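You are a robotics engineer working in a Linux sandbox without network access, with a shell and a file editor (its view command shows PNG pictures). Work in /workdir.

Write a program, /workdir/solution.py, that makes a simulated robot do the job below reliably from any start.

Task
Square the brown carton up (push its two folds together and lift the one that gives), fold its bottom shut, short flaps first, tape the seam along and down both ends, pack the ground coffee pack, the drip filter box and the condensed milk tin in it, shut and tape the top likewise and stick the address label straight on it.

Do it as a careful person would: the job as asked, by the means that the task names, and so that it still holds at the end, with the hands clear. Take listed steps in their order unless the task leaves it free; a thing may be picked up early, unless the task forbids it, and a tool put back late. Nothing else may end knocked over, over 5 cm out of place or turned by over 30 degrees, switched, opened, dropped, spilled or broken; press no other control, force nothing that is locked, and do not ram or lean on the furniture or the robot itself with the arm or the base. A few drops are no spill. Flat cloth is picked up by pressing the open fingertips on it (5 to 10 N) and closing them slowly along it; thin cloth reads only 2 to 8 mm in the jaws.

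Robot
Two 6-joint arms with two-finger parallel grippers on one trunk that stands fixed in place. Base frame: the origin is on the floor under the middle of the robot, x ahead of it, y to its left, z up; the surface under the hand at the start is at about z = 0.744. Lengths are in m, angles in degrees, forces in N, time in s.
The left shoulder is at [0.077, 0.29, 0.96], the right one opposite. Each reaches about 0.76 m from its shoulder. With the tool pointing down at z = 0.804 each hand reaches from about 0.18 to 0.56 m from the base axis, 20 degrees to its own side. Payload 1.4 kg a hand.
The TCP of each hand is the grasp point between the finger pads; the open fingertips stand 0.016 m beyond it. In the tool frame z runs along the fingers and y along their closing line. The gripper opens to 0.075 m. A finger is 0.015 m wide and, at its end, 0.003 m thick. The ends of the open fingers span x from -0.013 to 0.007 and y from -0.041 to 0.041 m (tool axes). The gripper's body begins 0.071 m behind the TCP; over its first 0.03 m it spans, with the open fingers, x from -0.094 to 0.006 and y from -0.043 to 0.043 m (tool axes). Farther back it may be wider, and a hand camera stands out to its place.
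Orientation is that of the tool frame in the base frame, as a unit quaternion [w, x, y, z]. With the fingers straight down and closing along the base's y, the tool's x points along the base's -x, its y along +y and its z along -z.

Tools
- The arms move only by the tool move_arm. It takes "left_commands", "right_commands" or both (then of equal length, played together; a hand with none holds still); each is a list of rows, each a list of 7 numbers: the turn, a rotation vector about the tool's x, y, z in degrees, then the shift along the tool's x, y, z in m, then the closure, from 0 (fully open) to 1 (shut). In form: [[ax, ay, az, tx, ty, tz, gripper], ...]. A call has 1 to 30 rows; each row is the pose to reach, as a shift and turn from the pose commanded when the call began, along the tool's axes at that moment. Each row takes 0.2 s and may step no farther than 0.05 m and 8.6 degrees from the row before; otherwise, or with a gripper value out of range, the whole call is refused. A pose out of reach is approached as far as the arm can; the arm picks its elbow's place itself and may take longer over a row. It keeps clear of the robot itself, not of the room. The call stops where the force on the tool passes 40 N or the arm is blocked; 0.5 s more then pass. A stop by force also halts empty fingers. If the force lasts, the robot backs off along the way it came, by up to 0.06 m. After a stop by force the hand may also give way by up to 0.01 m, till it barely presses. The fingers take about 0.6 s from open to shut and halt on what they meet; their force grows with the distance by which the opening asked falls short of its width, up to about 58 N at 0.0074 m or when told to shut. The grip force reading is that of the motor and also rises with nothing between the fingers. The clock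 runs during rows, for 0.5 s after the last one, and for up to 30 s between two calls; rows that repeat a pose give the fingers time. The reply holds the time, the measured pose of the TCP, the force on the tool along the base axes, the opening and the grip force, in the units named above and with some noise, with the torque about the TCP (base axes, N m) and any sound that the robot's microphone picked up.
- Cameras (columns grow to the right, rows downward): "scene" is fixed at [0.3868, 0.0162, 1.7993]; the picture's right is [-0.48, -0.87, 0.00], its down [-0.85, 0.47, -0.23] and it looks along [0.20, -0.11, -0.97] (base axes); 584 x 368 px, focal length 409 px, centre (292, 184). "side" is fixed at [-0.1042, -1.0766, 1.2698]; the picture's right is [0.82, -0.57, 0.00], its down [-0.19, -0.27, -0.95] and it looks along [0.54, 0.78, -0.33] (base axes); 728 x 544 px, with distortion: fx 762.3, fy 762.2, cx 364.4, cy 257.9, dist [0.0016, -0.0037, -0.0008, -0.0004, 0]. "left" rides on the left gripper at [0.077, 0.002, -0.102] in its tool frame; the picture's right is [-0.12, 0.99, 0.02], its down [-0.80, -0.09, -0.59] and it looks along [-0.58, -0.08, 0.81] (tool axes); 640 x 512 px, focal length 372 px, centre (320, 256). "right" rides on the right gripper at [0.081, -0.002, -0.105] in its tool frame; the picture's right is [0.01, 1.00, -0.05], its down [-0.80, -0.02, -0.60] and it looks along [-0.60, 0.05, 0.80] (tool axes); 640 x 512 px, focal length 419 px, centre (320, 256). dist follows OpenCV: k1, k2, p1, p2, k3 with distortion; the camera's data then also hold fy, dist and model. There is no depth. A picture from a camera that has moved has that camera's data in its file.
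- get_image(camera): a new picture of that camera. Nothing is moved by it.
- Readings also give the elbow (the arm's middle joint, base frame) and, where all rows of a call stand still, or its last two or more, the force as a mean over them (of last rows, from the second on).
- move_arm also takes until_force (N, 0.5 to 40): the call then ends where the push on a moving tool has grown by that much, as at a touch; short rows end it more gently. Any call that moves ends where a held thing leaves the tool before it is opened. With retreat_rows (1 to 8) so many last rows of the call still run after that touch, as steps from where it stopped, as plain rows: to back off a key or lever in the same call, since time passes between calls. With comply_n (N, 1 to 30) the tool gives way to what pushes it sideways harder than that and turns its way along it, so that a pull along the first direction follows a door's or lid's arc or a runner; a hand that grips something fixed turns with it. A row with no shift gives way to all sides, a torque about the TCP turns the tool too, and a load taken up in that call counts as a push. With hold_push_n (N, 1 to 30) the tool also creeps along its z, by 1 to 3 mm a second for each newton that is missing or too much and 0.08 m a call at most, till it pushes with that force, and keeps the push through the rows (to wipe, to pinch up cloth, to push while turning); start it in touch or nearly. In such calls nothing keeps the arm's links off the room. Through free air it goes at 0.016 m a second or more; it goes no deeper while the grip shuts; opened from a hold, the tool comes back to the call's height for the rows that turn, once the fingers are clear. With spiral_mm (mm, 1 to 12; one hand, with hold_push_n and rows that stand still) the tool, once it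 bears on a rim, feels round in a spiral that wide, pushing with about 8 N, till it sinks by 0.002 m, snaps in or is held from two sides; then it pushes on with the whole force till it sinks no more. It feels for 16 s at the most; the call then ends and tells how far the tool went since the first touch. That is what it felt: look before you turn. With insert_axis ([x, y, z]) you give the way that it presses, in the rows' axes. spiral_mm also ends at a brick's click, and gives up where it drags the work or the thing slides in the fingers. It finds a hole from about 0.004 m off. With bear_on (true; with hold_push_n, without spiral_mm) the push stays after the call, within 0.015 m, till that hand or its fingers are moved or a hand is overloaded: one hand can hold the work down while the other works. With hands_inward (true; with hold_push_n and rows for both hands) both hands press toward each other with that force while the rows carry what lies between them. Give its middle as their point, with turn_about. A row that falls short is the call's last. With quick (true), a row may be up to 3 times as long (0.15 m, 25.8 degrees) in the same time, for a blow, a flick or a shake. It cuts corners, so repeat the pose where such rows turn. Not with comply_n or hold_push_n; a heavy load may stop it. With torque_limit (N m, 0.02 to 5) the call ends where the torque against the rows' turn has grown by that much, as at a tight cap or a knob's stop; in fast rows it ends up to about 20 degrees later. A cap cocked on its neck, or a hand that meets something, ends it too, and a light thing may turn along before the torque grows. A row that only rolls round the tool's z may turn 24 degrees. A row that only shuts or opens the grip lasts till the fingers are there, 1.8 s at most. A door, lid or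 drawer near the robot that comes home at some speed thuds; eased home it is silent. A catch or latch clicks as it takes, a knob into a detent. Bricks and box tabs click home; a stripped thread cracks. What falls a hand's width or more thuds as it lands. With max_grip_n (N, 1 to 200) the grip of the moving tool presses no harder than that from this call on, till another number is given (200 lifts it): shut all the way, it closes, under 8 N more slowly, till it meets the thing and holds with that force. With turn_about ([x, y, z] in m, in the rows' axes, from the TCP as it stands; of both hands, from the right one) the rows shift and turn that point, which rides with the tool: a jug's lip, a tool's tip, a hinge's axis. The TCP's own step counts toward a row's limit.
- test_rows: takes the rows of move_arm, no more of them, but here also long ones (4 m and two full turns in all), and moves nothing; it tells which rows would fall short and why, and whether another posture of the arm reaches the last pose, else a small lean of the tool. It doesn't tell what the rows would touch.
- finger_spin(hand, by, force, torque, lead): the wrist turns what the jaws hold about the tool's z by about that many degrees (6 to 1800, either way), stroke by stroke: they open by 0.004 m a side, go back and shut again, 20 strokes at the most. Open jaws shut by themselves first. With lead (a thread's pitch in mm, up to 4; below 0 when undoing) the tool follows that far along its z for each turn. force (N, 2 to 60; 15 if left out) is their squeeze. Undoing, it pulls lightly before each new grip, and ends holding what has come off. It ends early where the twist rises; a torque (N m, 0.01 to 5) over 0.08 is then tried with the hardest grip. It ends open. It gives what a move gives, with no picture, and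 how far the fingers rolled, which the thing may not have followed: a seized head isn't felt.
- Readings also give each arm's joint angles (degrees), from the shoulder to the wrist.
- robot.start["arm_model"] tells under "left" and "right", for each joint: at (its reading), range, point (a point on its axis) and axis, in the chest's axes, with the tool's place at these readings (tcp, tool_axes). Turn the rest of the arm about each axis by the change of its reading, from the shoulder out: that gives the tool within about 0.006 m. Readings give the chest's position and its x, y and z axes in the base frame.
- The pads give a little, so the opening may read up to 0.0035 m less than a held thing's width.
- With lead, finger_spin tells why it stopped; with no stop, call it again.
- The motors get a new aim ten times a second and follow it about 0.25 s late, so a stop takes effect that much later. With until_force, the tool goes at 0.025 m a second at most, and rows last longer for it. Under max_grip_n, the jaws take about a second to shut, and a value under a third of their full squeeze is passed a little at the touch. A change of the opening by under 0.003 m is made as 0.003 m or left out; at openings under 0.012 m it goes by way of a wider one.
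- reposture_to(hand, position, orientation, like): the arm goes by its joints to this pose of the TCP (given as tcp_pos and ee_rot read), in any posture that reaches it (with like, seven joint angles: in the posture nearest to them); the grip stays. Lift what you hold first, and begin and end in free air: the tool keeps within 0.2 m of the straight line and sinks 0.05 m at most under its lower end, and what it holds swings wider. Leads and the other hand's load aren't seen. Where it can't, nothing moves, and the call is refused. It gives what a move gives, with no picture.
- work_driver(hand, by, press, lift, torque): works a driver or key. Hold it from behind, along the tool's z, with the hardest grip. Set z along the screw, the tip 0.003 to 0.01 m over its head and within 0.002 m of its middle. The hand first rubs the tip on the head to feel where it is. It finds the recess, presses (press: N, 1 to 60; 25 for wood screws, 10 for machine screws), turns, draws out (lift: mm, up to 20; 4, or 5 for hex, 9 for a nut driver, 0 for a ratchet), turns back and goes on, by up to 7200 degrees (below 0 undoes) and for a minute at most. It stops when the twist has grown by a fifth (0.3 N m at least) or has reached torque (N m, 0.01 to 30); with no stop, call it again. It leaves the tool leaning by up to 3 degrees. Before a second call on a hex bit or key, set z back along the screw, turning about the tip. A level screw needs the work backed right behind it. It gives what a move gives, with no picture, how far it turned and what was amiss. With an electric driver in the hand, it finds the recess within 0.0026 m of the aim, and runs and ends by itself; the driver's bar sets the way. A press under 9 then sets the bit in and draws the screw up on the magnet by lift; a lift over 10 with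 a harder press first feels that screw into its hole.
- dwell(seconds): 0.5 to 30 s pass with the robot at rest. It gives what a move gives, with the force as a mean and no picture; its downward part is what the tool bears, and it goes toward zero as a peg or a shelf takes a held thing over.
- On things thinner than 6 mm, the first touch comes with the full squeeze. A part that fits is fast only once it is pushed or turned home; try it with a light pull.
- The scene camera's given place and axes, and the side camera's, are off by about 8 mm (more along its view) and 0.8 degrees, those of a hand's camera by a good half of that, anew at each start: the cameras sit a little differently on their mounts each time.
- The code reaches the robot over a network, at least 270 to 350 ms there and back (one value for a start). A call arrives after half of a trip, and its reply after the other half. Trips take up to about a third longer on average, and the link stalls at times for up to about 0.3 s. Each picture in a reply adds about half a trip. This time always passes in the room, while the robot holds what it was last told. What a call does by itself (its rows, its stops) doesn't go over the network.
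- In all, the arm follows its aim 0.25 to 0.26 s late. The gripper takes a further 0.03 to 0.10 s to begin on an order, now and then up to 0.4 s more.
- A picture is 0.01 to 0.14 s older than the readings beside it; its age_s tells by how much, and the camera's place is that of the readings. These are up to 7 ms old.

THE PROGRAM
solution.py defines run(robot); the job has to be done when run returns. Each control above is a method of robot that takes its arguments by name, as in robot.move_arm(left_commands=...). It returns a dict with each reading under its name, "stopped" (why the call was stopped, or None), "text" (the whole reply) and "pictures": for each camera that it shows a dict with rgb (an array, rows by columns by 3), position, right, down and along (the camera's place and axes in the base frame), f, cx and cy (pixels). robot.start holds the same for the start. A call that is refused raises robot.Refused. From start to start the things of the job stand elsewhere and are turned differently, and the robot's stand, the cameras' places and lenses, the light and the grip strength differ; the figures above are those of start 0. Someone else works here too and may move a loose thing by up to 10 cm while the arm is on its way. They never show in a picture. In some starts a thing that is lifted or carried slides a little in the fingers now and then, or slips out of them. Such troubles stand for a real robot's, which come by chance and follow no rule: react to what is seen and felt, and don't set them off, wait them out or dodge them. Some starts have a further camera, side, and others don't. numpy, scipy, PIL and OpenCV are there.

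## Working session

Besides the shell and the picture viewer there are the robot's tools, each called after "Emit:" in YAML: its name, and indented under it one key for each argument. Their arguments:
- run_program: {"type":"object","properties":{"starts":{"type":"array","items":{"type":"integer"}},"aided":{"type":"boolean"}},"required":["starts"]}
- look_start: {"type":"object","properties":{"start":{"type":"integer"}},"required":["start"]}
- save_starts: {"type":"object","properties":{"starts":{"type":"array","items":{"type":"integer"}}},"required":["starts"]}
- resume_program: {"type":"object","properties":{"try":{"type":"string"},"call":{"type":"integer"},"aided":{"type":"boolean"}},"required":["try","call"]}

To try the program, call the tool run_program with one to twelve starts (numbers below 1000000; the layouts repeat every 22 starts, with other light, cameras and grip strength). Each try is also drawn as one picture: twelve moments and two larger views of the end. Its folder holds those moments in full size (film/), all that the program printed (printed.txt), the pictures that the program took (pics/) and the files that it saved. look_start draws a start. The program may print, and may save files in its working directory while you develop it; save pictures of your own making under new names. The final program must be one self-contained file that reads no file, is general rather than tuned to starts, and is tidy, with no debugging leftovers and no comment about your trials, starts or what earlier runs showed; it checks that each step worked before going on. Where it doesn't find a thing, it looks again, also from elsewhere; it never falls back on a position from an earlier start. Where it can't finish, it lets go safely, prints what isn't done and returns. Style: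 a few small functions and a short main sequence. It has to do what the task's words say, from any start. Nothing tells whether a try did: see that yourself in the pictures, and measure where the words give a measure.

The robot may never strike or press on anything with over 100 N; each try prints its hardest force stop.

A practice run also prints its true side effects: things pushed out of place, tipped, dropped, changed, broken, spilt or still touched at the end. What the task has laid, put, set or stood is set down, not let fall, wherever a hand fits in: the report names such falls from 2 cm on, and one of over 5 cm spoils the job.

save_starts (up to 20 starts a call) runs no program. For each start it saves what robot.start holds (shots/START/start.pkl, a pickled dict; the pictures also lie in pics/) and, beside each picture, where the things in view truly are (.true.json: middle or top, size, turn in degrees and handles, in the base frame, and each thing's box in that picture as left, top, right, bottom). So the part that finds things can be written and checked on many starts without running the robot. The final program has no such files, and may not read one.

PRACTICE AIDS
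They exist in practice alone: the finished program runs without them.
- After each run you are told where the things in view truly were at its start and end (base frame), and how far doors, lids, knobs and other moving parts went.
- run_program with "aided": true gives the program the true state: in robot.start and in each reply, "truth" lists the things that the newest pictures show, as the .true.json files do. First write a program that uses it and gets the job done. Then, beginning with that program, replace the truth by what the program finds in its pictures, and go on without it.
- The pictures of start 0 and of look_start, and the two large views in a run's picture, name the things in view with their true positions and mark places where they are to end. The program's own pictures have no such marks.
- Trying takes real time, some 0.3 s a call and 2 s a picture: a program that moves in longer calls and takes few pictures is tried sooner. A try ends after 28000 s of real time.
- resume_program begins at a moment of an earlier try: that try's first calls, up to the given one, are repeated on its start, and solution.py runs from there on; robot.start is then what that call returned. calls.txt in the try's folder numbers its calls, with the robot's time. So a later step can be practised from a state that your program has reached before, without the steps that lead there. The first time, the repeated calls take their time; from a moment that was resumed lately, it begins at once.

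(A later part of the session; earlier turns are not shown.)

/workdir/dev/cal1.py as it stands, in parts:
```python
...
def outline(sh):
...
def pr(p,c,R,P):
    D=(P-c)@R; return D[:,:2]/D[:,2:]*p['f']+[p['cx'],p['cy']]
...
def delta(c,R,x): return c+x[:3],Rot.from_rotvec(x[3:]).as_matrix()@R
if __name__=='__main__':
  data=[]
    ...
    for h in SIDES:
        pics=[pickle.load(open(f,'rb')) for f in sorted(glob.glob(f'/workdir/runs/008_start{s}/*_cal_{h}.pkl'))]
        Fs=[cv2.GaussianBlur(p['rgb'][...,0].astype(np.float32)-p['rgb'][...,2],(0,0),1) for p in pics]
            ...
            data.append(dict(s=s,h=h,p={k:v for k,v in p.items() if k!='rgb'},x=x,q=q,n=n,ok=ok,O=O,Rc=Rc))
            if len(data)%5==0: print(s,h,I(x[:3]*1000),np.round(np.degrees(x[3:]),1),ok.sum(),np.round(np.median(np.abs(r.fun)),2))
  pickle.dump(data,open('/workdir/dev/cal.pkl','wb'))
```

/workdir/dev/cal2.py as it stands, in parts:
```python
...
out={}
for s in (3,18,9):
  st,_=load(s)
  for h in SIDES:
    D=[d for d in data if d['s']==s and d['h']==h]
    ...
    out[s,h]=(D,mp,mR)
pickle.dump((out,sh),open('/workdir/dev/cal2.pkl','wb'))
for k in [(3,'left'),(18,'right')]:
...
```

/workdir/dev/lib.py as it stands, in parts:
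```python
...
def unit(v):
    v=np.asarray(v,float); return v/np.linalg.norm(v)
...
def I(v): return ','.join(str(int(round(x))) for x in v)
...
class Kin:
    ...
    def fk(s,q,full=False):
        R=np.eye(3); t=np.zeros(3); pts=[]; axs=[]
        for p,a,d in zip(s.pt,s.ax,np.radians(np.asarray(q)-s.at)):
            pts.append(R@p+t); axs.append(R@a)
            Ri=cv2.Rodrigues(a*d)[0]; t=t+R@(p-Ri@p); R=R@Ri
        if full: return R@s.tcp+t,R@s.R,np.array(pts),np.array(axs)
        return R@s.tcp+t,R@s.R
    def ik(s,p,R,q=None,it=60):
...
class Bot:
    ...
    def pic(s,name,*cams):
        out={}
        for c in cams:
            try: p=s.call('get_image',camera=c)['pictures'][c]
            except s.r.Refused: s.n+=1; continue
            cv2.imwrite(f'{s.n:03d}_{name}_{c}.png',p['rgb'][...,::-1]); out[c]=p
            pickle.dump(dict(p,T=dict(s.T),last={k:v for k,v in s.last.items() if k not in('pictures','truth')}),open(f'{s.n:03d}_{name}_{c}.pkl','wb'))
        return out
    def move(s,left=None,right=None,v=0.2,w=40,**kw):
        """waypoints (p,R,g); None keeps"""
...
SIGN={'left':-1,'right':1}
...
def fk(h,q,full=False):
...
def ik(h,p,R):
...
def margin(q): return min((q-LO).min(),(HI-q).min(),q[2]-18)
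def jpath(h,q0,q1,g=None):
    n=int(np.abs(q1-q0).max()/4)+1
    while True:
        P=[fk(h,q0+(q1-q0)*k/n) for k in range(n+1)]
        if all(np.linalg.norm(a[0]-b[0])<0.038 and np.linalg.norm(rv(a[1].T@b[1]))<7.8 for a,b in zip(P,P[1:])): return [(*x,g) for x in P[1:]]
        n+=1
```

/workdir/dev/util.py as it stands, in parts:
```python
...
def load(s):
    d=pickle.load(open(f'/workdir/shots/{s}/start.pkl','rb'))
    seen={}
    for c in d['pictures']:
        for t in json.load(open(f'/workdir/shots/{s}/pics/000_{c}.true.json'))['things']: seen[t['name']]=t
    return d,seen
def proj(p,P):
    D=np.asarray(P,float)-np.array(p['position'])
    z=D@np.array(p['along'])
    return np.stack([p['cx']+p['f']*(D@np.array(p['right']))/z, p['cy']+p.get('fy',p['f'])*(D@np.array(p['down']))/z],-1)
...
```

```bash
cd /workdir/dev && cat > cal3.py <<'EOF'
from cal1 import *
out,sh=pickle.load(open('cal2.pkl','rb')); P,_=outline(sh)
def res(d,c,R,P):
    ok=d['ok']; return ((pr(d['p'],c,R,P[ok]@d['Rc'].T+d['O'])-d['q'][ok])*d['n'][ok]).sum(1)
names={'off':(0,6,3.),'sag':(6,11,2.),'mnt':(11,17,1.),'base':(17,20,20.),'tool':(20,23,20.),'brot':(23,25,2.),'trot':(25,27,2.),'f':(27,28,2.)}
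def model(h,d,x,mp,mR):
    p,R=fk(h,d['qq']+x[:6]+np.r_[0,x[6:11]*d['tau'][1:]])
    B=Rot.from_rotvec(np.radians([*x[23:25],0])).as_matrix(); s=np.array([0.06,-0.3*SIGN[h],0.96]); p=s+B@(p-s); R=B@R
    p=p+x[17:20]/1000+R@x[20:23]/1000; R=R@Rot.from_rotvec(np.radians([*x[25:27],0])).as_matrix()
    return p+R@(mp+x[11:14]*0.003),R@Rot.from_rotvec(np.radians(x[14:17]*0.3)).as_matrix()@mR
for use in (['off','mnt'],['off','mnt','sag'],['off','mnt','sag','base'],['off','mnt','sag','tool'],list(names)):
    print(use)
    idx=np.concatenate([np.arange(*names[u][:2]) for u in use]); sg=np.concatenate([np.full(names[u][1]-names[u][0],names[u][2]) for u in use])
    for (s,h),(D,mp,mR) in out.items():
        def full(y): x=np.zeros(28); x[idx]=y; return x
        r=least_squares(lambda y:np.r_[np.concatenate([res(d,*model(h,d,full(y),mp,mR),P) for d in D])*0.3,y/sg*0.5],np.zeros(len(idx)),loss='soft_l1',f_scale=1)
        x=full(r.x); E=[]
        for d in D:
            c,R=model(h,d,x,mp,mR); c1,R1=d['cR']; E.append((c-R@mR.T@mp)-(c1-R1@mR.T@mp))
        print(' ',s,h[0],f'{np.median(np.abs(r.fun))/.3:.2f}px',np.round(np.median(np.abs(E),0)*1000,1),' '.join(u+str(np.round(x[slice(*names[u][:2])],1).tolist()).replace(' ','') for u in use[:7]) if len(use)<5 and len(use)>2 else '')
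for (s,h),(D,mp,mR) in out.items():
    E=np.array([d['cR'][0]-d['cR'][1]@mR.T@mp-fk(h,d['qq'])[0] for d in D])*1000; print(s,h,I(E.mean(0)),I(E.std(0)))
EOF
time python3 cal3.py
```

```text
['off', 'mnt']
  3 l 2.99px [12.1  5.5  5.1] 
  3 r 0.76px [1.2 1.2 0.7] 
  18 l 1.31px [4.2 1.2 0.9] 
  18 r 1.63px [5.  2.8 1.7] 
  9 l 0.72px [0.9 1.1 0.7] 
  9 r 2.26px [3.6 5.8 2.6] 
['off', 'mnt', 'sag']
  3 l 2.15px [10.4  4.5  3.9] off[-3.0,5.2,0.7,10.5,1.0,-1.8] mnt[-2.6,-2.5,5.4,-3.8,-3.1,0.4] sag[-0.4,-0.3,-4.9,-8.0,0.0]
  3 r 0.56px [1.3 1.2 0.7] off[-0.8,-1.1,-0.2,-0.8,-0.7,2.0] mnt[-1.3,0.6,0.1,0.3,1.8,-0.0] sag[0.1,0.2,0.7,0.3,0.0]
  18 l 1.13px [4.3 1.7 0.7] off[-0.9,0.5,-1.2,1.3,-0.2,1.8] mnt[-3.0,-1.4,3.2,-2.0,-1.5,0.2] sag[0.0,0.1,0.5,-0.0,0.0]
  18 r 1.09px [1.2 1.4 0.8] off[-1.2,3.0,-0.9,3.2,-1.7,-2.3] mnt[-2.1,0.5,3.1,1.7,-0.8,-0.2] sag[-0.2,-0.3,0.3,-2.1,0.0]
  9 l 0.72px [0.7 0.5 0.6] off[-2.2,-1.0,2.7,0.2,-4.4,0.2] mnt[-2.0,-0.7,4.0,-0.7,0.7,0.1] sag[0.0,-0.2,0.7,0.8,0.0]
  9 r 1.10px [1.8 3.7 1.7] off[0.1,4.0,-1.7,5.4,1.3,1.1] mnt[-3.4,-1.4,4.4,-1.4,2.0,0.3] sag[-0.2,-0.6,1.1,-0.9,0.0]
['off', 'mnt', 'sag', 'base']
  3 l 2.02px [3.9 2.  2.7] off[0.4,2.7,2.9,9.8,0.3,1.6] mnt[-2.7,-1.3,6.9,-0.3,-2.1,0.2] sag[-0.3,-0.5,-3.9,-5.2,-0.0] base[32.6,17.1,0.0]
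  3 r 0.53px [1.8 1.9 0.7] off[-1.2,-1.2,-0.3,-1.3,-0.7,1.6] mnt[-1.2,0.6,-0.0,0.4,1.6,-0.1] sag[0.1,0.3,0.7,0.8,0.0] base[0.8,3.2,2.6]
  18 l 1.01px [2.1 1.1 2. ] off[0.8,3.2,-2.4,0.5,-0.3,3.3] mnt[-2.5,-1.3,5.3,-1.2,-2.5,0.1] sag[-0.0,0.2,0.5,0.6,0.0] base[11.4,17.4,16.3]
  18 r 0.87px [0.8 0.5 0.8] off[-0.6,-1.8,0.9,2.5,-1.8,-1.8] mnt[-1.2,0.0,0.2,0.5,-1.4,-0.0] sag[0.1,0.1,0.3,-0.3,-0.0] base[18.3,-0.2,-6.0]
  9 l 0.61px [1.1 1.2 0.6] off[-1.8,1.0,1.8,-0.7,-4.4,0.6] mnt[-2.4,-0.6,6.3,-0.4,0.9,0.1] sag[-0.0,-0.2,1.1,1.3,-0.0] base[-2.9,9.2,9.9]
  9 r 0.89px [3.9 2.5 1.7] off[-0.3,0.7,-3.4,4.0,1.5,0.8] mnt[-1.9,-1.4,3.9,-1.6,0.8,0.3] sag[0.0,0.6,0.8,2.1,-0.0] base[14.7,7.3,8.2]
['off', 'mnt', 'sag', 'tool']
  3 l 2.14px [10.4  4.4  4. ] off[-3.1,5.0,1.0,10.4,1.0,-1.9] mnt[-0.1,-0.1,0.1,-3.9,-3.0,0.1] sag[-0.4,-0.3,-4.9,-7.8,-0.0] tool[-7.9,-7.5,16.5]
  3 r 0.56px [1.3 1.2 0.7] off[-0.8,-1.1,-0.2,-0.8,-0.7,2.0] mnt[-0.0,0.0,0.0,0.3,1.8,0.1] sag[0.1,0.2,0.7,0.3,-0.0] tool[-3.9,1.9,0.4]
  18 l 1.11px [4.4 1.7 0.7] off[-0.9,0.4,-1.1,1.3,-0.2,1.7] mnt[-0.1,-0.0,0.1,-2.0,-1.5,-0.0] sag[0.0,0.1,0.5,0.0,0.0] tool[-8.9,-4.4,9.5]
  18 r 1.08px [1.2 1.5 0.8] off[-1.2,3.0,-0.9,3.2,-1.7,-2.3] mnt[-0.0,0.0,0.1,1.7,-0.8,-0.1] sag[-0.2,-0.3,0.4,-2.1,0.0] tool[-6.3,1.6,9.3]
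  9 l 0.72px [0.7 0.5 0.6] off[-2.2,-1.1,2.7,0.2,-4.4,0.2] mnt[-0.0,-0.0,0.1,-0.7,0.7,-0.0] sag[0.0,-0.3,0.8,0.9,-0.0] tool[-5.8,-2.1,12.0]
  9 r 1.09px [1.9 3.7 1.7] off[0.1,3.9,-1.6,5.5,1.3,1.2] mnt[-0.1,-0.0,0.1,-1.5,2.1,0.0] sag[-0.2,-0.6,1.2,-0.8,-0.0] tool[-10.0,-4.4,13.4]
['off', 'sag', 'mnt', 'base', 'tool', 'brot', 'trot', 'f']
  3 l 2.01px [3.7 2.4 2.8] 
  3 r 0.54px [1.3 1.5 0.8] 
  18 l 0.82px [2.8 1.4 1.5] 
  18 r 0.74px [0.8 0.5 0.6] 
  9 l 0.58px [1.2 1.1 0.7] 
  9 r 0.81px [1.6 3.3 0.9] 
3 left 11,14,-18 9,6,7
3 right 1,1,-2 5,3,3
18 left 14,3,-13 8,4,4
18 right 6,-1,-5 3,5,3
9 left 4,4,-11 4,4,4
9 right 6,-1,-6 6,8,5
real	0m9.844s
user	0m19.379s
sys	0m0.040s
```

```bash
cd /workdir/dev && cat > cal3.py <<'EOF'
from cal1 import *
out,sh=pickle.load(open('cal2.pkl','rb')); P,_=outline(sh)
def res(d,c,R,P):
    ok=d['ok']; return ((pr(d['p'],c,R,P[ok]@d['Rc'].T+d['O'])-d['q'][ok])*d['n'][ok]).sum(1)
names={'off':(0,6,3.),'sag':(6,11,2.),'mnt':(11,17,2.),'base':(17,20,20.),'gain':(20,26,3.),'brot':(26,28,2.),'len':(28,31,5.),'dir':(31,37,1.),'sgn':(37,39,1.),'quad':(39,45,3.),'skew':(45,55,2.)}
Q0=np.array([20,25,90,50,75,20])
def model(h,d,x,mp,mR):
    u=np.radians(d['qq']-Q0)
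    p,R,pts,ax=fk(h,d['qq']+x[:6]+np.r_[0,x[6:11]*d['tau'][1:]]+x[20:26]*u+x[39:45]*u*u+x[31:37]*d['dir']+np.r_[0,0,0,x[37:39]*np.tanh(d['tau'][3:5]/.05),0],True)
    for j in range(5,0,-1):
        a=unit(np.cross(ax[j],[0,0,1] if j<4 else ax[j-1])); b=np.cross(ax[j],a)
        if x[43+2*j] or x[44+2*j]:
            B=Rot.from_rotvec(np.radians(a*x[43+2*j]+b*x[44+2*j])).as_matrix(); p=pts[j]+B@(p-pts[j]); R=B@R
    for j in range(3): p=p+unit(pts[j+2]-pts[j+1])*x[28+j]/1000
    B=Rot.from_rotvec(np.radians([*x[26:28],0])).as_matrix(); s=np.array([0.06,-0.3*SIGN[h],0.96]); p=s+B@(p-s); R=B@R
    p=p+x[17:20]/1000
    return p+R@(mp+mR@x[11:14]*0.003),R@Rot.from_rotvec(np.radians(x[14:17]*0.3)).as_matrix()@mR
for D,_,_ in out.values():
    for i,d in enumerate(D): d['dir']=np.sign(d['qq']-D[i-1]['qq'])
if __name__=='__main__':
  for ex in (['gain'],['len'],['dir'],['sgn'],['gain','quad'],['skew']):
    use=['off','mnt','sag']+ex
    print(use)
    idx=np.concatenate([np.arange(*names[u][:2]) for u in use]); sg=np.concatenate([np.full(names[u][1]-names[u][0],names[u][2]) for u in use])
    for (s,h),(D,mp,mR) in out.items():
        def full(y): x=np.zeros(55); x[idx]=y; return x
        r=least_squares(lambda y:np.r_[np.concatenate([res(d,*model(h,d,full(y),mp,mR),P) for d in D])*0.3,y/sg*0.5],np.zeros(len(idx)),loss='soft_l1',f_scale=1,max_nfev=30)
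        x=full(r.x); E=[]
        for d in D:
            c,R=model(h,d,x,mp,mR); c1,R1=d['cR']; E.append((c-R@mR.T@mp)-(c1-R1@mR.T@mp))
        print(' ',s,h[0],f'{np.median(np.abs(r.fun))/.3:.2f}px',np.round(np.median(np.abs(E),0)*1000,1),' '.join(u+str(np.round(x[slice(*names[u][:2])],1).tolist()).replace(' ','') for u in ex))
EOF
time python3 cal3.py
```

```text
['off', 'mnt', 'sag', 'gain']
  3 l 1.62px [5.2 2.7 1.9] gain[-5.7,-5.0,0.6,-1.4,-5.0,0.4]
  3 r 0.57px [1.2 1.6 0.9] gain[-0.1,-1.6,-0.1,-0.1,0.2,-0.1]
  18 l 1.13px [2.3 1.4 1.9] gain[-0.9,0.3,-1.1,-1.7,3.6,0.0]
  18 r 0.76px [0.8 0.9 1. ] gain[-0.4,-7.4,0.9,0.8,5.0,-0.0]
  9 l 0.60px [1.  0.6 0.7] gain[0.3,0.5,-1.4,-1.1,1.3,-0.1]
  9 r 0.95px [1.5 2.9 2. ] gain[-0.2,5.7,1.8,0.6,9.4,-0.2]
['off', 'mnt', 'sag', 'len']
  3 l 2.08px [13.3  4.6  3.3] len[-19.3,20.1,-17.5]
  3 r 0.56px [1.4 1.3 0.7] len[0.4,-0.6,-1.1]
  18 l 1.15px [3.2 1.  1.5] len[2.1,-6.5,-3.0]
  18 r 0.91px [1.1 1.6 0.9] len[4.7,6.3,-12.3]
  9 l 0.66px [1.  0.7 0.7] len[-0.4,-5.1,0.3]
  9 r 0.99px [1.7 1.8 1.1] len[11.7,2.7,-7.6]
['off', 'mnt', 'sag', 'dir']
  3 l 1.84px [9.6 3.9 2.6] dir[-0.3,-0.2,0.1,0.1,-0.2,0.0]
  3 r 0.54px [1.2 1.2 0.8] dir[-0.0,-0.0,0.0,-0.1,-0.0,-0.1]
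  18 l 0.83px [2.2 1.2 1.3] dir[-0.2,-0.1,0.0,0.0,0.0,0.1]
  18 r 0.79px [1.3 1.4 0.8] dir[-0.2,-0.2,0.1,-0.0,-0.1,-0.1]
  9 l 0.61px [0.8 0.4 0.7] dir[-0.1,-0.1,-0.0,-0.0,-0.1,-0.1]
  9 r 0.84px [2.5 3.6 2.1] dir[-0.2,-0.3,-0.2,-0.1,-0.1,-0.2]
['off', 'mnt', 'sag', 'sgn']
  3 l 2.09px [10.4  5.2  3.6] sgn[0.5,0.7]
  3 r 0.55px [1.2 1.3 0.7] sgn[0.1,0.0]
  18 l 1.00px [4.3 1.7 0.7] sgn[0.2,0.5]
  18 r 0.84px [1.2 0.9 0.7] sgn[-0.2,0.3]
  9 l 0.72px [0.7 0.5 0.7] sgn[0.0,0.1]
  9 r 1.14px [2.  3.4 1.9] sgn[-0.1,0.2]
['off', 'mnt', 'sag', 'gain', 'quad']
  3 l 1.45px [4.9 3.1 1.2] gain[-9.3,4.5,1.3,-0.4,-7.7,0.2] quad[5.3,-0.3,-2.7,5.0,-2.6,-0.1]
  3 r 0.53px [1.4 1.6 0.7] gain[0.0,0.7,-0.3,0.7,-1.0,-0.1] quad[0.2,1.2,0.2,-4.2,-0.2,0.1]
  18 l 0.72px [1.8 1.2 1.3] gain[-3.5,1.8,-1.6,-1.1,1.8,0.1] quad[3.6,1.3,-1.4,1.3,0.0,-0.0]
  18 r 0.70px [0.7 0.4 0.7] gain[-0.5,-3.7,0.7,0.7,5.9,-0.0] quad[-0.0,-0.7,-0.1,-0.6,0.0,0.0]
  9 l 0.49px [0.7 0.7 0.6] gain[-1.9,0.9,-1.4,-1.3,1.7,-0.0] quad[2.8,0.6,-0.2,0.4,1.3,-0.3]
  9 r 0.85px [1.8 2.6 1.9] gain[-0.0,-0.0,1.4,0.7,12.4,-0.2] quad[-0.2,2.1,-0.4,-1.2,0.4,-0.0]
['off', 'mnt', 'sag', 'skew']
  3 l 1.39px [3.3 1.6 2.6] skew[-7.5,-1.1,8.3,-0.6,-3.8,0.9,2.0,0.8,0.4,-0.7]
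  3 r 0.54px [1.1 1.2 0.8] skew[-1.2,0.2,1.0,0.9,-0.1,-0.6,-0.1,2.1,0.5,0.3]
  18 l 0.90px [2.9 1.7 0.9] skew[-8.6,-1.7,6.4,11.0,2.5,-7.7,0.5,-2.1,0.1,0.1]
  18 r 0.88px [0.5 1.  0.6] skew[-1.2,2.9,1.2,-0.3,0.1,0.3,-1.5,-7.1,0.7,0.6]
  9 l 0.67px [0.6 0.6 0.6] skew[0.1,-0.9,-0.4,1.3,0.5,-1.0,-0.4,1.1,-0.2,1.4]
  9 r 0.86px [1.5 2.9 2. ] skew[-6.1,-0.1,7.0,8.2,-1.0,-4.9,-1.0,-11.7,0.1,-0.5]
real	0m50.620s
user	1m32.045s
sys	0m0.079s
```

```bash
cd /workdir/dev && export OMP_NUM_THREADS=1 OPENBLAS_NUM_THREADS=1 && python3 - <<'EOF'
s=open('cal3.py').read()
s=s.replace("'skew':(45,55,2.)}","'skew':(45,55,2.),'wrot':(55,58,5.),'arot':(58,61,5.)}").replace("np.zeros(55)","np.zeros(61)")
s=s.replace("    p=p+x[17:20]/1000\n","    p=p+x[17:20]/1000; R=Rot.from_rotvec(np.radians(x[55:58]+Rz(np.radians(SIGN[h]*d['qq'][0]))@x[58:61])).as_matrix()@R\n")
s=s.replace("(['gain'],['len'],['dir'],['sgn'],['gain','quad'],['skew'])","(['dir','wrot'],['dir','arot'],['dir','wrot','base'])").replace("for u in ex))","for u in (use if len(ex)==2 and 'wrot' in ex else ex[1:])))")
open('cal3.py','w').write(s)
EOF
time python3 cal3.py
```

```text
['off', 'mnt', 'sag', 'dir', 'wrot']
  3 l 1.70px [7.1 3.3 4.5] off[-3.1,2.1,1.1,8.4,2.5,-4.1] mnt[-2.4,-1.3,6.6,-4.7,-3.0,1.6] sag[-0.1,-0.3,-3.1,-7.1,0.0] dir[-0.3,-0.2,-0.0,-0.1,-0.2,0.1] wrot[-0.9,4.2,1.7]
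  3 r 0.45px [0.8 1.8 0.8] off[-0.5,-0.1,-2.1,0.1,-0.8,2.1] mnt[0.4,1.2,0.7,-0.1,2.1,0.5] sag[0.1,0.4,0.0,1.5,0.0] dir[-0.0,-0.0,0.0,-0.1,-0.0,-0.0] wrot[-0.1,-1.0,-0.1]
  18 l 0.77px [1.9 0.5 1.5] off[-0.8,1.4,-3.9,1.9,0.3,1.5] mnt[-1.2,1.0,3.1,-2.2,-1.5,-0.0] sag[0.1,0.4,0.4,-0.0,0.0] dir[-0.2,-0.1,-0.0,-0.0,0.0,0.1] wrot[-0.9,0.6,-0.1]
  18 r 0.80px [1.4 1.7 0.8] off[-1.2,2.8,-1.9,3.8,-1.7,-2.1] mnt[0.4,0.0,3.9,1.7,-0.5,-0.1] sag[-0.1,-0.2,0.3,-1.2,0.0] dir[-0.1,-0.1,0.0,-0.0,-0.1,-0.1] wrot[0.2,-0.7,0.2]
  9 l 0.55px [0.8 0.6 0.4] off[-2.3,-0.8,1.1,0.8,-4.7,0.6] mnt[-0.4,-0.5,4.2,-0.7,0.4,-0.0] sag[0.1,-0.0,0.5,1.1,-0.0] dir[-0.1,-0.1,-0.0,-0.0,-0.1,-0.1] wrot[-0.0,-0.6,-0.4]
  9 r 0.78px [2.2 3.8 2.4] off[0.5,2.3,0.4,4.7,1.8,0.3] mnt[-1.5,-1.2,5.9,-1.3,1.3,0.7] sag[-0.1,-0.9,1.5,-1.3,0.0] dir[-0.2,-0.3,-0.1,-0.0,-0.1,-0.2] wrot[0.0,0.8,-1.0]
['off', 'mnt', 'sag', 'dir', 'arot']
  3 l 1.79px [4.9 2.8 3.9] arot[-4.4,4.6,1.5]
  3 r 0.48px [0.8 1.6 0.8] arot[-0.3,-1.5,-0.4]
  18 l 0.78px [1.9 0.9 2. ] arot[-1.0,0.5,-0.4]
  18 r 0.80px [1.1 1.1 1. ] arot[0.2,0.8,0.2]
  9 l 0.61px [0.8 0.6 0.5] arot[0.1,-0.2,-0.2]
  9 r 0.77px [1.7 3.4 2.6] arot[0.1,1.7,-0.8]
['off', 'mnt', 'sag', 'dir', 'wrot', 'base']
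  3 l 1.38px [2.9 1.1 2.5] wrot[-2.2,1.0,5.7] base[42.2,39.1,29.5]
  3 r 0.45px [0.9 1.6 0.8] wrot[-0.1,-1.0,-0.2] base[2.5,-0.1,0.5]
  18 l 0.74px [1.4 1.1 2. ] wrot[-1.0,-0.2,0.2] base[8.5,10.2,14.5]
  18 r 0.61px [0.7 0.9 0.6] wrot[0.1,-0.8,0.4] base[13.4,3.4,0.8]
  9 l 0.51px [1.  0.7 0.6] wrot[0.1,-0.7,-0.4] base[-3.5,10.1,16.3]
  9 r 0.68px [1.1 3.1 1.5] wrot[-0.6,-0.9,-0.4] base[17.6,1.4,4.1]
real	0m29.182s
user	0m29.084s
sys	0m0.056s
```

```bash
cd /workdir/dev && export OMP_NUM_THREADS=1 OPENBLAS_NUM_THREADS=1 && python3 - <<'EOF'
from cal3 import *
for k in [(3,'left'),(9,'right')]:
    D,mp,mR=out[k]
    for d in D:
        p,R=fk(k[1],d['qq']); c,R1=d['cR']
        print(I(d['qq']).ljust(22),I(p*1000).ljust(14),'tcp',I((c-R1@mR.T@mp-p)*1000).ljust(12),'cam',I(d['x'][:3]*1000).ljust(12),np.round(np.degrees(d['x'][3:]),1),d['p']['age_s'],d['ok'].sum(),np.round(np.abs(d['qq']-np.array(d['p']['last'][k[1]+'_joint angles'])[[0,1,3,4,5,6]]).max(),1))
EOF
```

```text
47,16,109,28,79,-34    329,-5,891     tcp 10,22,-24    cam 15,16,-11    [5.4 6.7 1.2] 0.043 104 0.8
51,22,96,39,83,-24     325,-27,909    tcp 14,25,-21    cam 19,17,-7     [5.7 6.2 1.3] 0.048 94 0.9
53,8,105,41,90,-38     309,15,948     tcp 14,24,-25    cam 20,17,-13    [5.6 6.3 1.3] 0.029 102 0.6
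30,13,115,32,52,13     298,34,913     tcp 15,11,-14    cam 23,6,1       [3.6 8.1 0.8] 0.054 102 0.7
40,26,75,66,62,50      302,-45,1008   tcp 19,20,-17    cam 33,10,-6     [4.8 7.7 0.9] 0.049 109 0.3
35,32,75,62,55,55      335,-44,979    tcp 8,15,-15     cam 24,5,-5      [4.4 7.9 0.5] 0.049 105 0.7
31,38,71,64,49,55      359,-39,970    tcp 3,11,-12     cam 19,2,-4      [3.9 8.  0.6] 0.026 103 0.5
24,51,71,58,33,65      399,-31,914    tcp -1,3,-7      cam 16,-4,-3     [3.3 8.2 0.4] 0.028 110 0.7
29,34,87,47,43,63      355,-35,943    tcp 9,11,-15     cam 26,2,-6      [3.8 8.6 1.1] 0.043 108 0.7
35,5,127,13,52,90      286,-22,960    tcp 26,15,-29    cam 42,7,-17     [4.  8.6 0.6] 0.044 99 0.9
32,21,126,-5,47,98     325,-38,904    tcp 23,12,-27    cam 40,4,-17     [4.  8.6 0.3] 0.036 84 0.6
25,41,64,67,41,102     424,-42,1002   tcp -5,7,-17     cam 14,0,-18     [3.2 8.4 0.2] 0.046 89 0.5
35,42,71,59,53,23      350,-39,915    tcp 1,12,-9      cam 12,4,4       [4.5 7.6 1.2] 0.045 86 0.5
-15,29,83,73,55,27     418,-280,960   tcp -3,4,-15     cam 1,5,-12      [ 0.4  2.7 -1.8] 0.05 61 0.5
-20,30,94,62,46,42     423,-287,931   tcp 10,15,-2     cam 21,19,4      [-1.9  5.6 -0.5] 0.027 68 0.5
-1,30,81,65,68,68      461,-204,939   tcp 0,0,-10      cam 9,5,-9       [-2.1  3.8 -1. ] 0.029 74 0.7
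2,15,99,57,72,44       398,-208,947   tcp 3,3,-9       cam 11,10,-4     [-2.7  4.3 -1.8] 0.02 79 0.5
4,16,81,76,86,-40      398,-291,996   tcp 4,-1,-4      cam 10,2,2       [-1.3  4.3 -0.7] 0.034 106 0.7
26,34,70,77,109,-50    448,-204,959   tcp 9,3,-3       cam 15,12,2      [-4.1  3.3 -1.2] 0.026 69 0.7
0,25,88,61,78,-71      452,-306,911   tcp 19,4,-4      cam 31,6,1       [-1.6  7.3  0.4] 0.047 66 0.7
11,5,122,30,88,-46     396,-264,886   tcp 9,6,-3       cam 15,11,7      [-3.   5.3 -1.2] 0.051 78 0.4
38,-5,116,58,116,-12   306,-209,969   tcp 11,-10,-3    cam 14,-4,3      [-3.   2.5 -1.1] 0.029 97 0.7
35,41,71,73,116,42     405,-114,891   tcp 8,-13,1      cam 10,-9,1      [-2.5  1.5 -0.1] 0.022 62 0.6
25,4,102,56,95,91      376,-116,981   tcp 1,-12,-13    cam 6,-6,-14     [-3.   2.5 -0.9] 0.031 68 0.5
23,18,94,55,95,104     432,-113,942   tcp -2,-11,-11   cam 3,-6,-13     [-2.6  2.5 -0.7] 0.041 78 0.7
```

```bash
cd /workdir && cat > solution.py <<'EOF'
import sys
sys.path.insert(0,'/workdir/dev')
from lib import *
PARK=np.array([-25,-10,100,70,90,0.])
def run(robot):
    b=Bot(robot)
    def goq(**qs): b.move(**{h:jpath(h,ik(h,*b.cmd[h]),q,1)+[(None,)]*4 for h,q in qs.items()})
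    q0=np.array([44,22,80,62,72,45.])
    goq(left=q0,right=PARK); b.pic('cal','left')
    for d in ([12,0,0,0,0,0],[0,12,0,0,0,0],[0,0,14,0,0,0],[0,0,0,16,0,0],[0,0,0,0,16,0],[0,0,0,0,0,35],[0,20,-35,15,0,0],[0,-20,50,-50,0,20],[-20,10,0,-5,-35,0]):
        for k in (1,0,-1,0):
            q=q0+k*np.array(d)
            if margin(q)<3: continue
            goq(left=q); b.pic('cal','left')
EOF
```

```text
(no output)
```

Emit:
run_program:
  starts: [3]
  aided: true

```text
start 3: the program ran to its end; ended at 124 s after 72 calls; force stops 0; side effects: none; picture: runs/009_start3/film.png
truly, at the start (base frame, m): brown carton middle [0.365, -0.091, 0.751], turned -83.0 degrees; ground coffee pack middle [0.311, 0.262, 0.77], turned -73.0 degrees; brown carton inside top [0.32, -0.096, 0.827], turned -83.0 degrees; drip filter box middle [0.309, 0.133, 0.784], turned -24.0 degrees; condensed milk tin middle [0.382, 0.287, 0.777], turned -39.0 degrees; address label middle [0.615, 0.224, 0.824], turned -56.0 degrees; brown carton left bottom flap middle [0.276, -0.066, 0.757], turned to 0.0 degrees (shut 90.0, open 0.0); brown carton front bottom flap middle [0.276, -0.102, 0.751], turned to 0.0 degrees (shut 90.0, open 0.0); brown carton left wall middle [0.36, -0.056, 0.757], turned to 2.0 degrees (shut 90.0, open 0.0); brown carton left top flap middle [0.445, -0.046, 0.757], turned to 0.0 degrees (shut 90.0, open 0.0); brown carton back bottom flap middle [0.295, -0.251, 0.76], turned to 0.0 degrees (shut 90.0, open 0.0); brown carton front top flap middle [0.453, -0.08, 0.751], turned to 0.0 degrees (shut 90.0, open 0.0); brown carton back wall middle [0.383, -0.24, 0.76], turned to 178.0 degrees (shut 90.0, open 0.0); brown carton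 right bottom flap middle [0.303, -0.285, 0.753], turned to -0.0 degrees (shut 90.0, open 0.0); brown carton right wall middle [0.387, -0.275, 0.753], turned to 2.0 degrees (shut 90.0, open 0.0); brown carton back top flap middle [0.471, -0.229, 0.76], turned to 0.0 degrees (shut 90.0, open 0.0)
truly, at the end (base frame, m): brown carton middle [0.365, -0.091, 0.751], turned -83.0 degrees; ground coffee pack middle [0.311, 0.262, 0.77], turned -73.0 degrees; brown carton inside top [0.32, -0.096, 0.827], turned -83.0 degrees; drip filter box middle [0.309, 0.133, 0.784], turned -24.0 degrees; condensed milk tin middle [0.382, 0.287, 0.777], turned -39.0 degrees; address label middle [0.615, 0.224, 0.824], turned -56.0 degrees; brown carton left bottom flap middle [0.276, -0.066, 0.757], turned to 0.0 degrees (shut 90.0, open 0.0); brown carton left wall middle [0.36, -0.056, 0.757], turned to 2.0 degrees (shut 90.0, open 0.0); brown carton front bottom flap middle [0.276, -0.102, 0.751], turned to 0.0 degrees (shut 90.0, open 0.0); brown carton left top flap middle [0.445, -0.046, 0.757], turned to 0.0 degrees (shut 90.0, open 0.0); brown carton front top flap middle [0.453, -0.08, 0.751], turned to 0.0 degrees (shut 90.0, open 0.0); brown carton right bottom flap middle [0.303, -0.285, 0.753], turned to -0.0 degrees (shut 90.0, open 0.0); brown carton back bottom flap middle [0.295, -0.251, 0.76], turned to 0.0 degrees (shut 90.0, open 0.0); brown carton back wall middle [0.383, -0.24, 0.76], turned to 178.0 degrees (shut 90.0, open 0.0); brown carton right wall middle [0.387, -0.275, 0.753], turned to 2.0 degrees (shut 90.0, open 0.0); red tape gun middle [0.5, -0.447, 0.778], turned -33.0 degrees
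truly, parts that move: brown carton left bottom flap turns from 90 (shut) to 0 (open) degrees: 0 at the start, 0 to 0 on the way, 0 at the end; brown carton front bottom flap turns from 90 (shut) to 0 (open) degrees: 0 at the start, 0 to 0 on the way, 0 at the end; brown carton left wall turns from 90 (shut) to 0 (open) degrees: 2 at the start, 2 to 2 on the way, 2 at the end; brown carton left top flap turns from 90 (shut) to 0 (open) degrees: 0 at the start, 0 to 0 on the way, 0 at the end; brown carton back bottom flap turns from 90 (shut) to 0 (open) degrees: 0 at the start, 0 to 0 on the way, 0 at the end; brown carton front top flap turns from 90 (shut) to 0 (open) degrees: 0 at the start, 0 to 0 on the way, 0 at the end; brown carton back wall turns from 90 (shut) to 0 (open) degrees: 178 at the start, 178 to 178 on the way, 178 at the end; brown carton right bottom flap turns from 90 (shut) to 0 (open) degrees: -0 at the start, -0 to -0 on the way, -0 at the end
```

```bash
cd /workdir/dev && export OMP_NUM_THREADS=1 OPENBLAS_NUM_THREADS=1 && cp cal.pkl cal_a.pkl && cp cal2.pkl cal2_a.pkl && sed -e "s/for s in (3,18,9)/for s in (3,)/; s/008_start/009_start/; s/for h in SIDES/for h in SIDES[:1]/; s/if len(data)%5==0/if 0/" cal1.py > cal1b.py && python3 cal1b.py && sed -e "s/for s in (3,18,9)/for s in (3,)/; s/for h in SIDES/for h in SIDES[:1]/; /^for k in/,\$d" cal2.py > cal2b.py && python3 cal2b.py && python3 - <<'EOF'
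from cal3 import *
for k in [(3,'left')]:
    D,mp,mR=out[k]
    for d in D:
        p,R=fk(k[1],d['qq']); c,R1=d['cR']
        print(I(d['qq']-[44,22,80,62,72,45]).ljust(22),I((c-R1@mR.T@mp-p)*1000).ljust(12),' '.join(f'{x:5.1f}' for x in d['dq']),d['ok'].sum())
EOF
```

```text
[-0.1071 -0.111   0.2585  0.262   0.124   0.1261  0.0374  0.0429] 0.2425408763863749
0,-1,1,0,0,-1          20,23,-18     -4.6   8.4  -8.2  10.0  -1.5  -3.7 123
12,0,1,-1,0,0          25,27,-18     -5.5   7.1  -6.3   9.8  -1.7  -4.8 87
0,-1,1,-1,0,-1         20,23,-18     -4.7   8.4  -8.3  10.0  -1.5  -3.6 122
-12,0,0,-1,0,-1        14,18,-19     -3.5   8.9  -9.1   9.8  -1.3  -2.4 85
0,-1,1,-1,0,0          20,23,-19     -4.7   8.5  -8.1   9.9  -1.5  -3.7 122
0,11,0,0,-1,-1         18,23,-13     -4.2   8.1  -8.9  10.4  -0.7  -3.1 111
0,0,1,0,0,0            19,22,-19     -4.5   8.6  -8.2  10.0  -1.5  -3.6 122
0,-12,0,0,0,0          18,19,-23     -4.5   7.4  -5.7   8.3  -2.0  -3.1 123
0,0,0,0,-1,0           20,22,-18     -4.6   8.6  -8.6  10.2  -1.6  -3.6 119
0,0,14,0,-1,0          19,22,-13     -4.8   8.1  -7.1   8.8  -0.6  -4.0 105
0,0,0,0,0,0            21,24,-19     -4.9   8.4  -8.1   9.9  -1.6  -3.7 119
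0,-1,-13,-1,0,-1       21,21,-25     -4.3   8.3  -8.4  10.0  -2.0  -2.7 85
0,0,1,-1,-1,0          20,23,-19     -4.7   8.3  -8.1   9.9  -1.5  -3.6 119
0,0,1,15,-1,0          20,22,-13     -4.9   7.9  -6.5   8.4  -0.5  -4.1 110
0,-1,1,0,0,0           21,24,-18     -4.9   8.4  -8.2  10.0  -1.5  -3.7 122
0,-1,1,-17,0,-1        21,22,-25     -4.3   8.3  -8.9  10.7  -2.1  -2.8 86
0,-1,1,-1,-1,0         20,22,-18     -4.5   8.6  -8.6  10.2  -1.5  -3.6 118
0,0,1,0,15,-1          18,25,-19     -4.9   8.1  -7.7   8.8  -1.8  -3.7 95
0,-1,1,-1,1,0          21,24,-19     -4.8   8.3  -8.2   9.9  -1.5  -3.6 124
0,-1,1,-1,-16,0        22,19,-17     -4.4   8.6  -8.7  11.3  -1.3  -3.8 104
0,0,1,0,-1,-1          20,22,-19     -4.7   8.6  -8.3  10.0  -1.6  -3.7 119
0,-1,1,0,-1,34         22,26,-23     -5.2   8.3  -7.5   9.9  -2.0  -4.3 104
0,0,1,0,-1,0           20,22,-18     -4.5   8.4  -8.3  10.0  -1.5  -3.5 118
0,0,0,0,-1,-35         15,21,-17     -4.0   7.6  -7.3   9.0  -1.1  -2.4 112
0,0,0,0,-1,-1          20,22,-19     -4.6   8.5  -8.3  10.0  -1.5  -3.6 118
0,19,-34,14,-1,-1      -1,19,-16     -1.9   6.8  -8.4  10.9  -1.0  -1.1 116
0,0,1,0,-1,0           20,22,-19     -4.6   8.6  -8.4  10.2  -1.6  -3.6 119
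0,-20,35,-15,0,0       20,21,-19     -5.9   8.8  -5.4   7.1  -1.8  -5.2 110
0,-1,1,-1,-1,-1        21,23,-18     -4.8   8.4  -8.4  10.0  -1.5  -3.7 119
0,-20,50,-49,0,19      23,21,-30     -6.1   9.3  -6.5   7.9  -3.7  -4.7 109
0,-1,1,-1,-1,0         21,23,-18     -4.8   8.4  -8.3  10.1  -1.6  -3.6 121
0,-1,1,-1,-1,0         21,23,-18     -4.8   8.3  -8.2  10.0  -1.6  -3.5 121
-20,10,0,-4,-34,-1     6,5,-11       -1.1   6.6  -7.2   9.7  -0.6  -0.3 115
0,0,1,-1,-1,0          21,23,-19     -4.8   8.6  -8.5  10.1  -1.6  -3.6 120
20,-11,1,4,34,0        25,29,-23     -6.1   4.2  -1.4   4.6  -2.2  -4.5 109
0,-1,0,0,0,-1          20,23,-18     -4.7   8.4  -8.3  10.0  -1.5  -3.6 123
```

```bash
cd /workdir/dev && export OMP_NUM_THREADS=1 OPENBLAS_NUM_THREADS=1 && cat > cal4.py <<'EOF'
from cal3 import *
oa,_=pickle.load(open('cal2_a.pkl','rb'))
h='left'; D,mp,mR=out[3,h]; D=[d for i,d in enumerate(D) if i==0 or np.abs(d['qq']-[44,22,80,62,72,45]).max()>4]+oa[3,h][0]
for d in D: d['dir']=0
# rotation only
def rr(x,d):
    p,R=fk(h,d['qq']+np.r_[x[0],0,0,x[1]+x[7]*d['tau'][3]+x[8]*d['tau'][1],x[2]+x[9]*d['tau'][4],x[3]]); return rv(R@Rot.from_rotvec(np.radians(x[4:7])).as_matrix()@mR@d['cR'][1].T)
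r=least_squares(lambda x:np.r_[np.concatenate([rr(x,d) for d in D]),x*.01],np.zeros(10)); print(np.round(r.x,2),np.std(r.fun))
for use in (['off','mnt','base'],):
    idx=np.concatenate([np.arange(*names[u][:2]) for u in use]); sg=np.concatenate([np.full(names[u][1]-names[u][0],names[u][2]) for u in use])
    def full(y): x=np.zeros(61); x[idx]=y; return x
    def pe(d,x):
        c,R=model(h,d,x,mp,mR); c1,R1=d['cR']; return np.r_[(c1-c)*1000,rv(R1@R.T)*6]
    r=least_squares(lambda y:np.r_[np.concatenate([pe(d,full(y)) for d in D]),y/sg*0.1],np.zeros(len(idx)))
    x=full(r.x); print(' '.join(u+str(np.round(x[slice(*names[u][:2])],1).tolist()).replace(' ','') for u in use))
    for d in D: e=pe(d,x); print(I(d['qq']).ljust(22),I(e[:3]).ljust(10),np.round(e[3:]/6,1))
EOF
python3 cal4.py
```

```text
[-0.58  7.22 -1.5   0.41 -0.48  0.03 -0.41  0.95  0.05  1.35] 0.18760407104566534
off[-0.3,0.2,0.4,7.7,-1.0,1.0] mnt[0.7,-1.9,7.1,-0.9,0.1,-0.2] base[32.3,8.6,5.2]
44,21,81,62,72,44      5,0,1      [ 0.   0.2 -0.1]
56,22,81,61,72,45      7,0,1      [ 0.1  0.4 -0.3]
32,22,80,61,72,44      1,-1,0     [0.  0.1 0. ]
44,33,80,62,71,44      5,-2,1     [-0.3 -0.1  0. ]
44,10,80,62,72,45      -1,-1,0    [0.2 0.1 0.2]
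44,22,94,62,71,45      8,-3,-1    [-0.5 -0.1 -0.2]
44,21,67,61,72,44      0,1,-1     [0.2 0.  0.4]
44,22,81,77,71,45      9,-3,-1    [-0.6 -0.1 -0.2]
44,21,81,45,72,44      0,2,0      [0.4 0.1 0.2]
44,22,81,62,87,44      2,-3,1     [-0.1  0.5 -0.2]
44,21,81,61,56,45      8,2,0      [0.  0.1 0.2]
44,21,81,62,71,79      9,-1,1     [-0.1  0.5 -0.1]
44,22,80,62,71,10      1,1,-1     [-0.1 -0.1  0.4]
44,41,46,76,71,44      -17,-3,3   [ 0.2 -0.  -0.3]
44,2,115,47,72,45      6,-1,-1    [-0.3  0.2 -0.3]
44,2,130,13,72,64      3,1,-1     [-0.   0.3 -0.2]
24,32,80,58,38,44      -9,1,-1    [ 0.1 -0.4  0.2]
64,11,81,66,106,45     -7,-6,-2   [0.3 0.1 0.2]
47,16,109,28,79,-34    -1,5,-2    [0.1 0.2 0.2]
51,22,96,39,83,-24     0,4,-1     [-0.   0.1  0.2]
53,8,105,41,90,-38     0,3,-2     [-0.2  0.5  0.3]
30,13,115,32,52,13     3,4,-2     [-0.1 -0.1 -0. ]
40,26,75,66,62,50      6,2,0      [-0.2  0.1  0. ]
35,32,75,62,55,55      -4,-1,1    [ 0.1 -0.1 -0.4]
31,38,71,64,49,55      -9,-1,1    [ 0.  -0.3 -0.2]
24,51,71,58,33,65      -13,-2,2   [ 0.3 -0.6 -0.3]
29,34,87,47,43,63      -3,1,0     [0.3 0.1 0.4]
35,5,127,13,52,90      8,4,-1     [-0.1  0.4  0.3]
32,21,126,-5,47,98     5,3,1      [0.2 0.2 0.1]
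25,41,64,67,41,102     -13,-4,0   [ 0.2 -0.4 -0.5]
35,42,71,59,53,23      -10,-1,2   [ 0.1 -0.3  0.2]
```

```bash
cd /workdir/dev && export OMP_NUM_THREADS=1 OPENBLAS_NUM_THREADS=1 && python3 - <<'EOF'
from cal3 import *
ims=[]
for s in (3,18,9):
  st,_=load(s)
  for h in SIDES:
    p=st['pictures'][h]; im=p['rgb'][...,::-1].copy(); R=q2R(st[h+'_ee_rot']); t=np.array(st[h+'_tcp_pos'])
    im=(255*(im/255.)**0.7).astype(np.uint8)
    for y in(-.0375,.0375):
        for x in(-.013,.007):
            cv2.circle(im,tuple(np.round(proj(p,t+R@[x,y,.016])).astype(int).tolist()),2,(0,0,255),-1)
    ims.append(im[140:320,130:510])
cv2.imwrite('../pics/m.png',np.vstack([np.hstack(ims[0::2]),np.hstack(ims[1::2])]))
oa,_=pickle.load(open('cal2_a.pkl','rb'))
h='left'; D,mp,mR=out[3,h]; D=[d for i,d in enumerate(D) if i==0 or np.abs(d['qq']-[44,22,80,62,72,45]).max()>4]+oa[3,h][0]
L=[]
for d in D:
    p,R=fk(h,d['qq']); c,R1=d['cR']; L.append((p[0],I(p*1000),I((c-R1@mR.T@(mp+mR@[0,0,.0])-p)*1000),I(c*1000),I(d['x'][:3]*1000)))
for l in sorted(L): print(*[x.ljust(14) for x in l[1:]])
EOF
```

```text
217,-76,987    25,27,-18      184,3,1077     35,14,-5      
223,30,943     20,21,-19      176,91,1032    32,11,-6      
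241,-34,1032   25,29,-23      158,30,1080    29,19,-9      
247,4,989      20,22,-13      223,45,1099    34,10,-5      
249,3,930      19,22,-13      221,46,1039    33,10,-4      
261,-16,915    23,21,-30      195,42,977     34,12,-13     
261,-59,1018   22,19,-17      237,22,1109    34,8,-4       
280,-27,1068   18,19,-23      216,45,1135    28,10,-7      
286,-22,960    26,15,-29      260,30,1048    42,7,-17      
291,-37,913    18,23,-13      258,11,1020    31,11,-3      
292,-34,991    20,23,-18      244,28,1080    32,12,-5      
298,-61,1001   22,26,-23      267,-39,1100   38,14,-15     
298,34,913     15,11,-14      255,141,970    23,6,1        
299,-16,980    15,21,-17      262,87,1054    23,12,-2      
302,-45,1008   19,20,-17      269,16,1106    33,10,-6      
309,15,948     14,24,-25      312,145,1003   20,17,-13     
323,-66,1063   21,21,-25      258,10,1124    29,12,-9      
323,-9,974     18,25,-19      255,34,1055    30,15,-6      
325,-38,904    23,12,-27      307,16,997     40,4,-17      
325,-27,909    14,25,-21      316,105,963    19,17,-7      
329,-5,891     10,22,-24      327,133,933    15,16,-11     
335,-78,1007   21,22,-25      269,1,1064     29,13,-7      
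335,-44,979    8,15,-15       303,9,1086     24,5,-5       
339,-85,1010   -1,19,-16      271,-24,1101   11,9,-3       
350,-39,915    1,12,-9        311,49,1007    12,4,4        
355,-35,943    9,11,-15       338,23,1050    26,2,-6       
359,19,991     14,18,-19      298,63,1079    27,10,-5      
359,-39,970    3,11,-12       331,14,1080    19,2,-4       
369,-2,995     6,5,-11        334,76,1088    19,-1,0       
399,-31,914    -1,3,-7        400,25,1029    16,-4,-3      
424,-42,1002   -5,7,-17       445,-18,1114   14,0,-18      
```

View /workdir/pics/m.png

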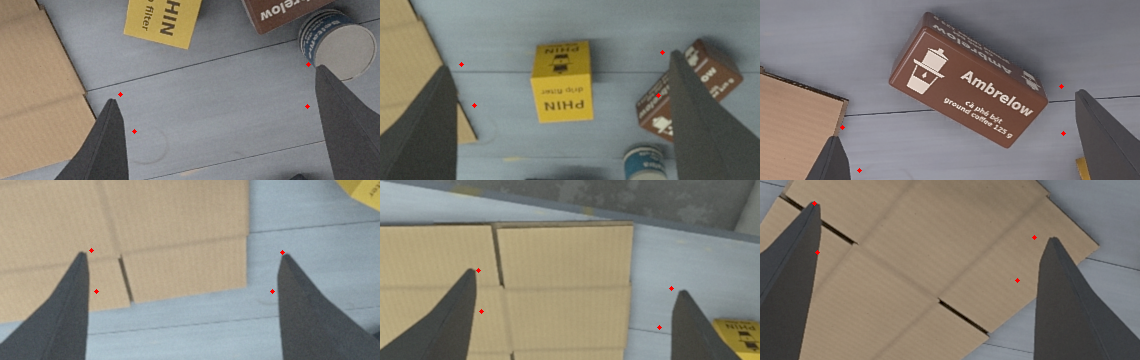

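```bash
cd /workdir/dev && export OMP_NUM_THREADS=1 OPENBLAS_NUM_THREADS=1 && python3 - <<'EOF'
from cal3 import *
D,mp,mR=out[3,'left']; fs=sorted(glob.glob('/workdir/runs/009_start3/*_cal_left.png'))
ims=[]
for i in (24,25,32):
    d=D[i]; im=cv2.imread(fs[i])
    for u,ok in zip(pr(d['p'],*d['cR'],P@d['Rc'].T+d['O']),d['ok']): cv2.circle(im,tuple(np.round(u).astype(int).tolist()),2,(0,255,0) if ok else (0,0,255),-1)
    ims.append(cv2.resize(im,None,fx=.8,fy=.8)); L=d['p']['last']; print(L['chest position'],L['chest axes'],L['left_tcp_pos'],L['left_elbow'],L['left_joint angles'],np.percentile(np.abs(res(d,*d['cR'],P)),[50,80,95]))
cv2.imwrite('../pics/m.png',np.hstack(ims))
EOF
```

```text
[0.0002, 0.0, 0.96] [[1.0, 0.0, 0.0], [0.0, 1.0, 0.0], [0.0, 0.0, 1.0]] [0.291, -0.0381, 0.9911] [0.1442, 0.2181, 1.2051] [44.1, 21.6, 0.0, 80.5, 61.6, 71.4, 43.9] [0.284  0.5299 0.8917]
[0.0002, 0.0, 0.96] [[1.0, 0.0, 0.0], [0.0, 1.0, 0.0], [0.0, 0.0, 1.0]] [0.3385, -0.0854, 1.0107] [0.1989, 0.1649, 1.159] [44.2, 41.0, 0.0, 46.0, 76.2, 71.3, 44.1] [0.1578 0.3525 1.0988]
[0.0002, 0.0, 0.96] [[1.0, 0.0, 0.0], [0.0, 1.0, 0.0], [0.0, 0.0, 1.0]] [0.3686, -0.0023, 0.9954] [0.2049, 0.235, 1.1848] [24.1, 31.7, 0.0, 80.0, 57.8, 37.6, 43.8] [0.1778 0.4438 0.9586]
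```

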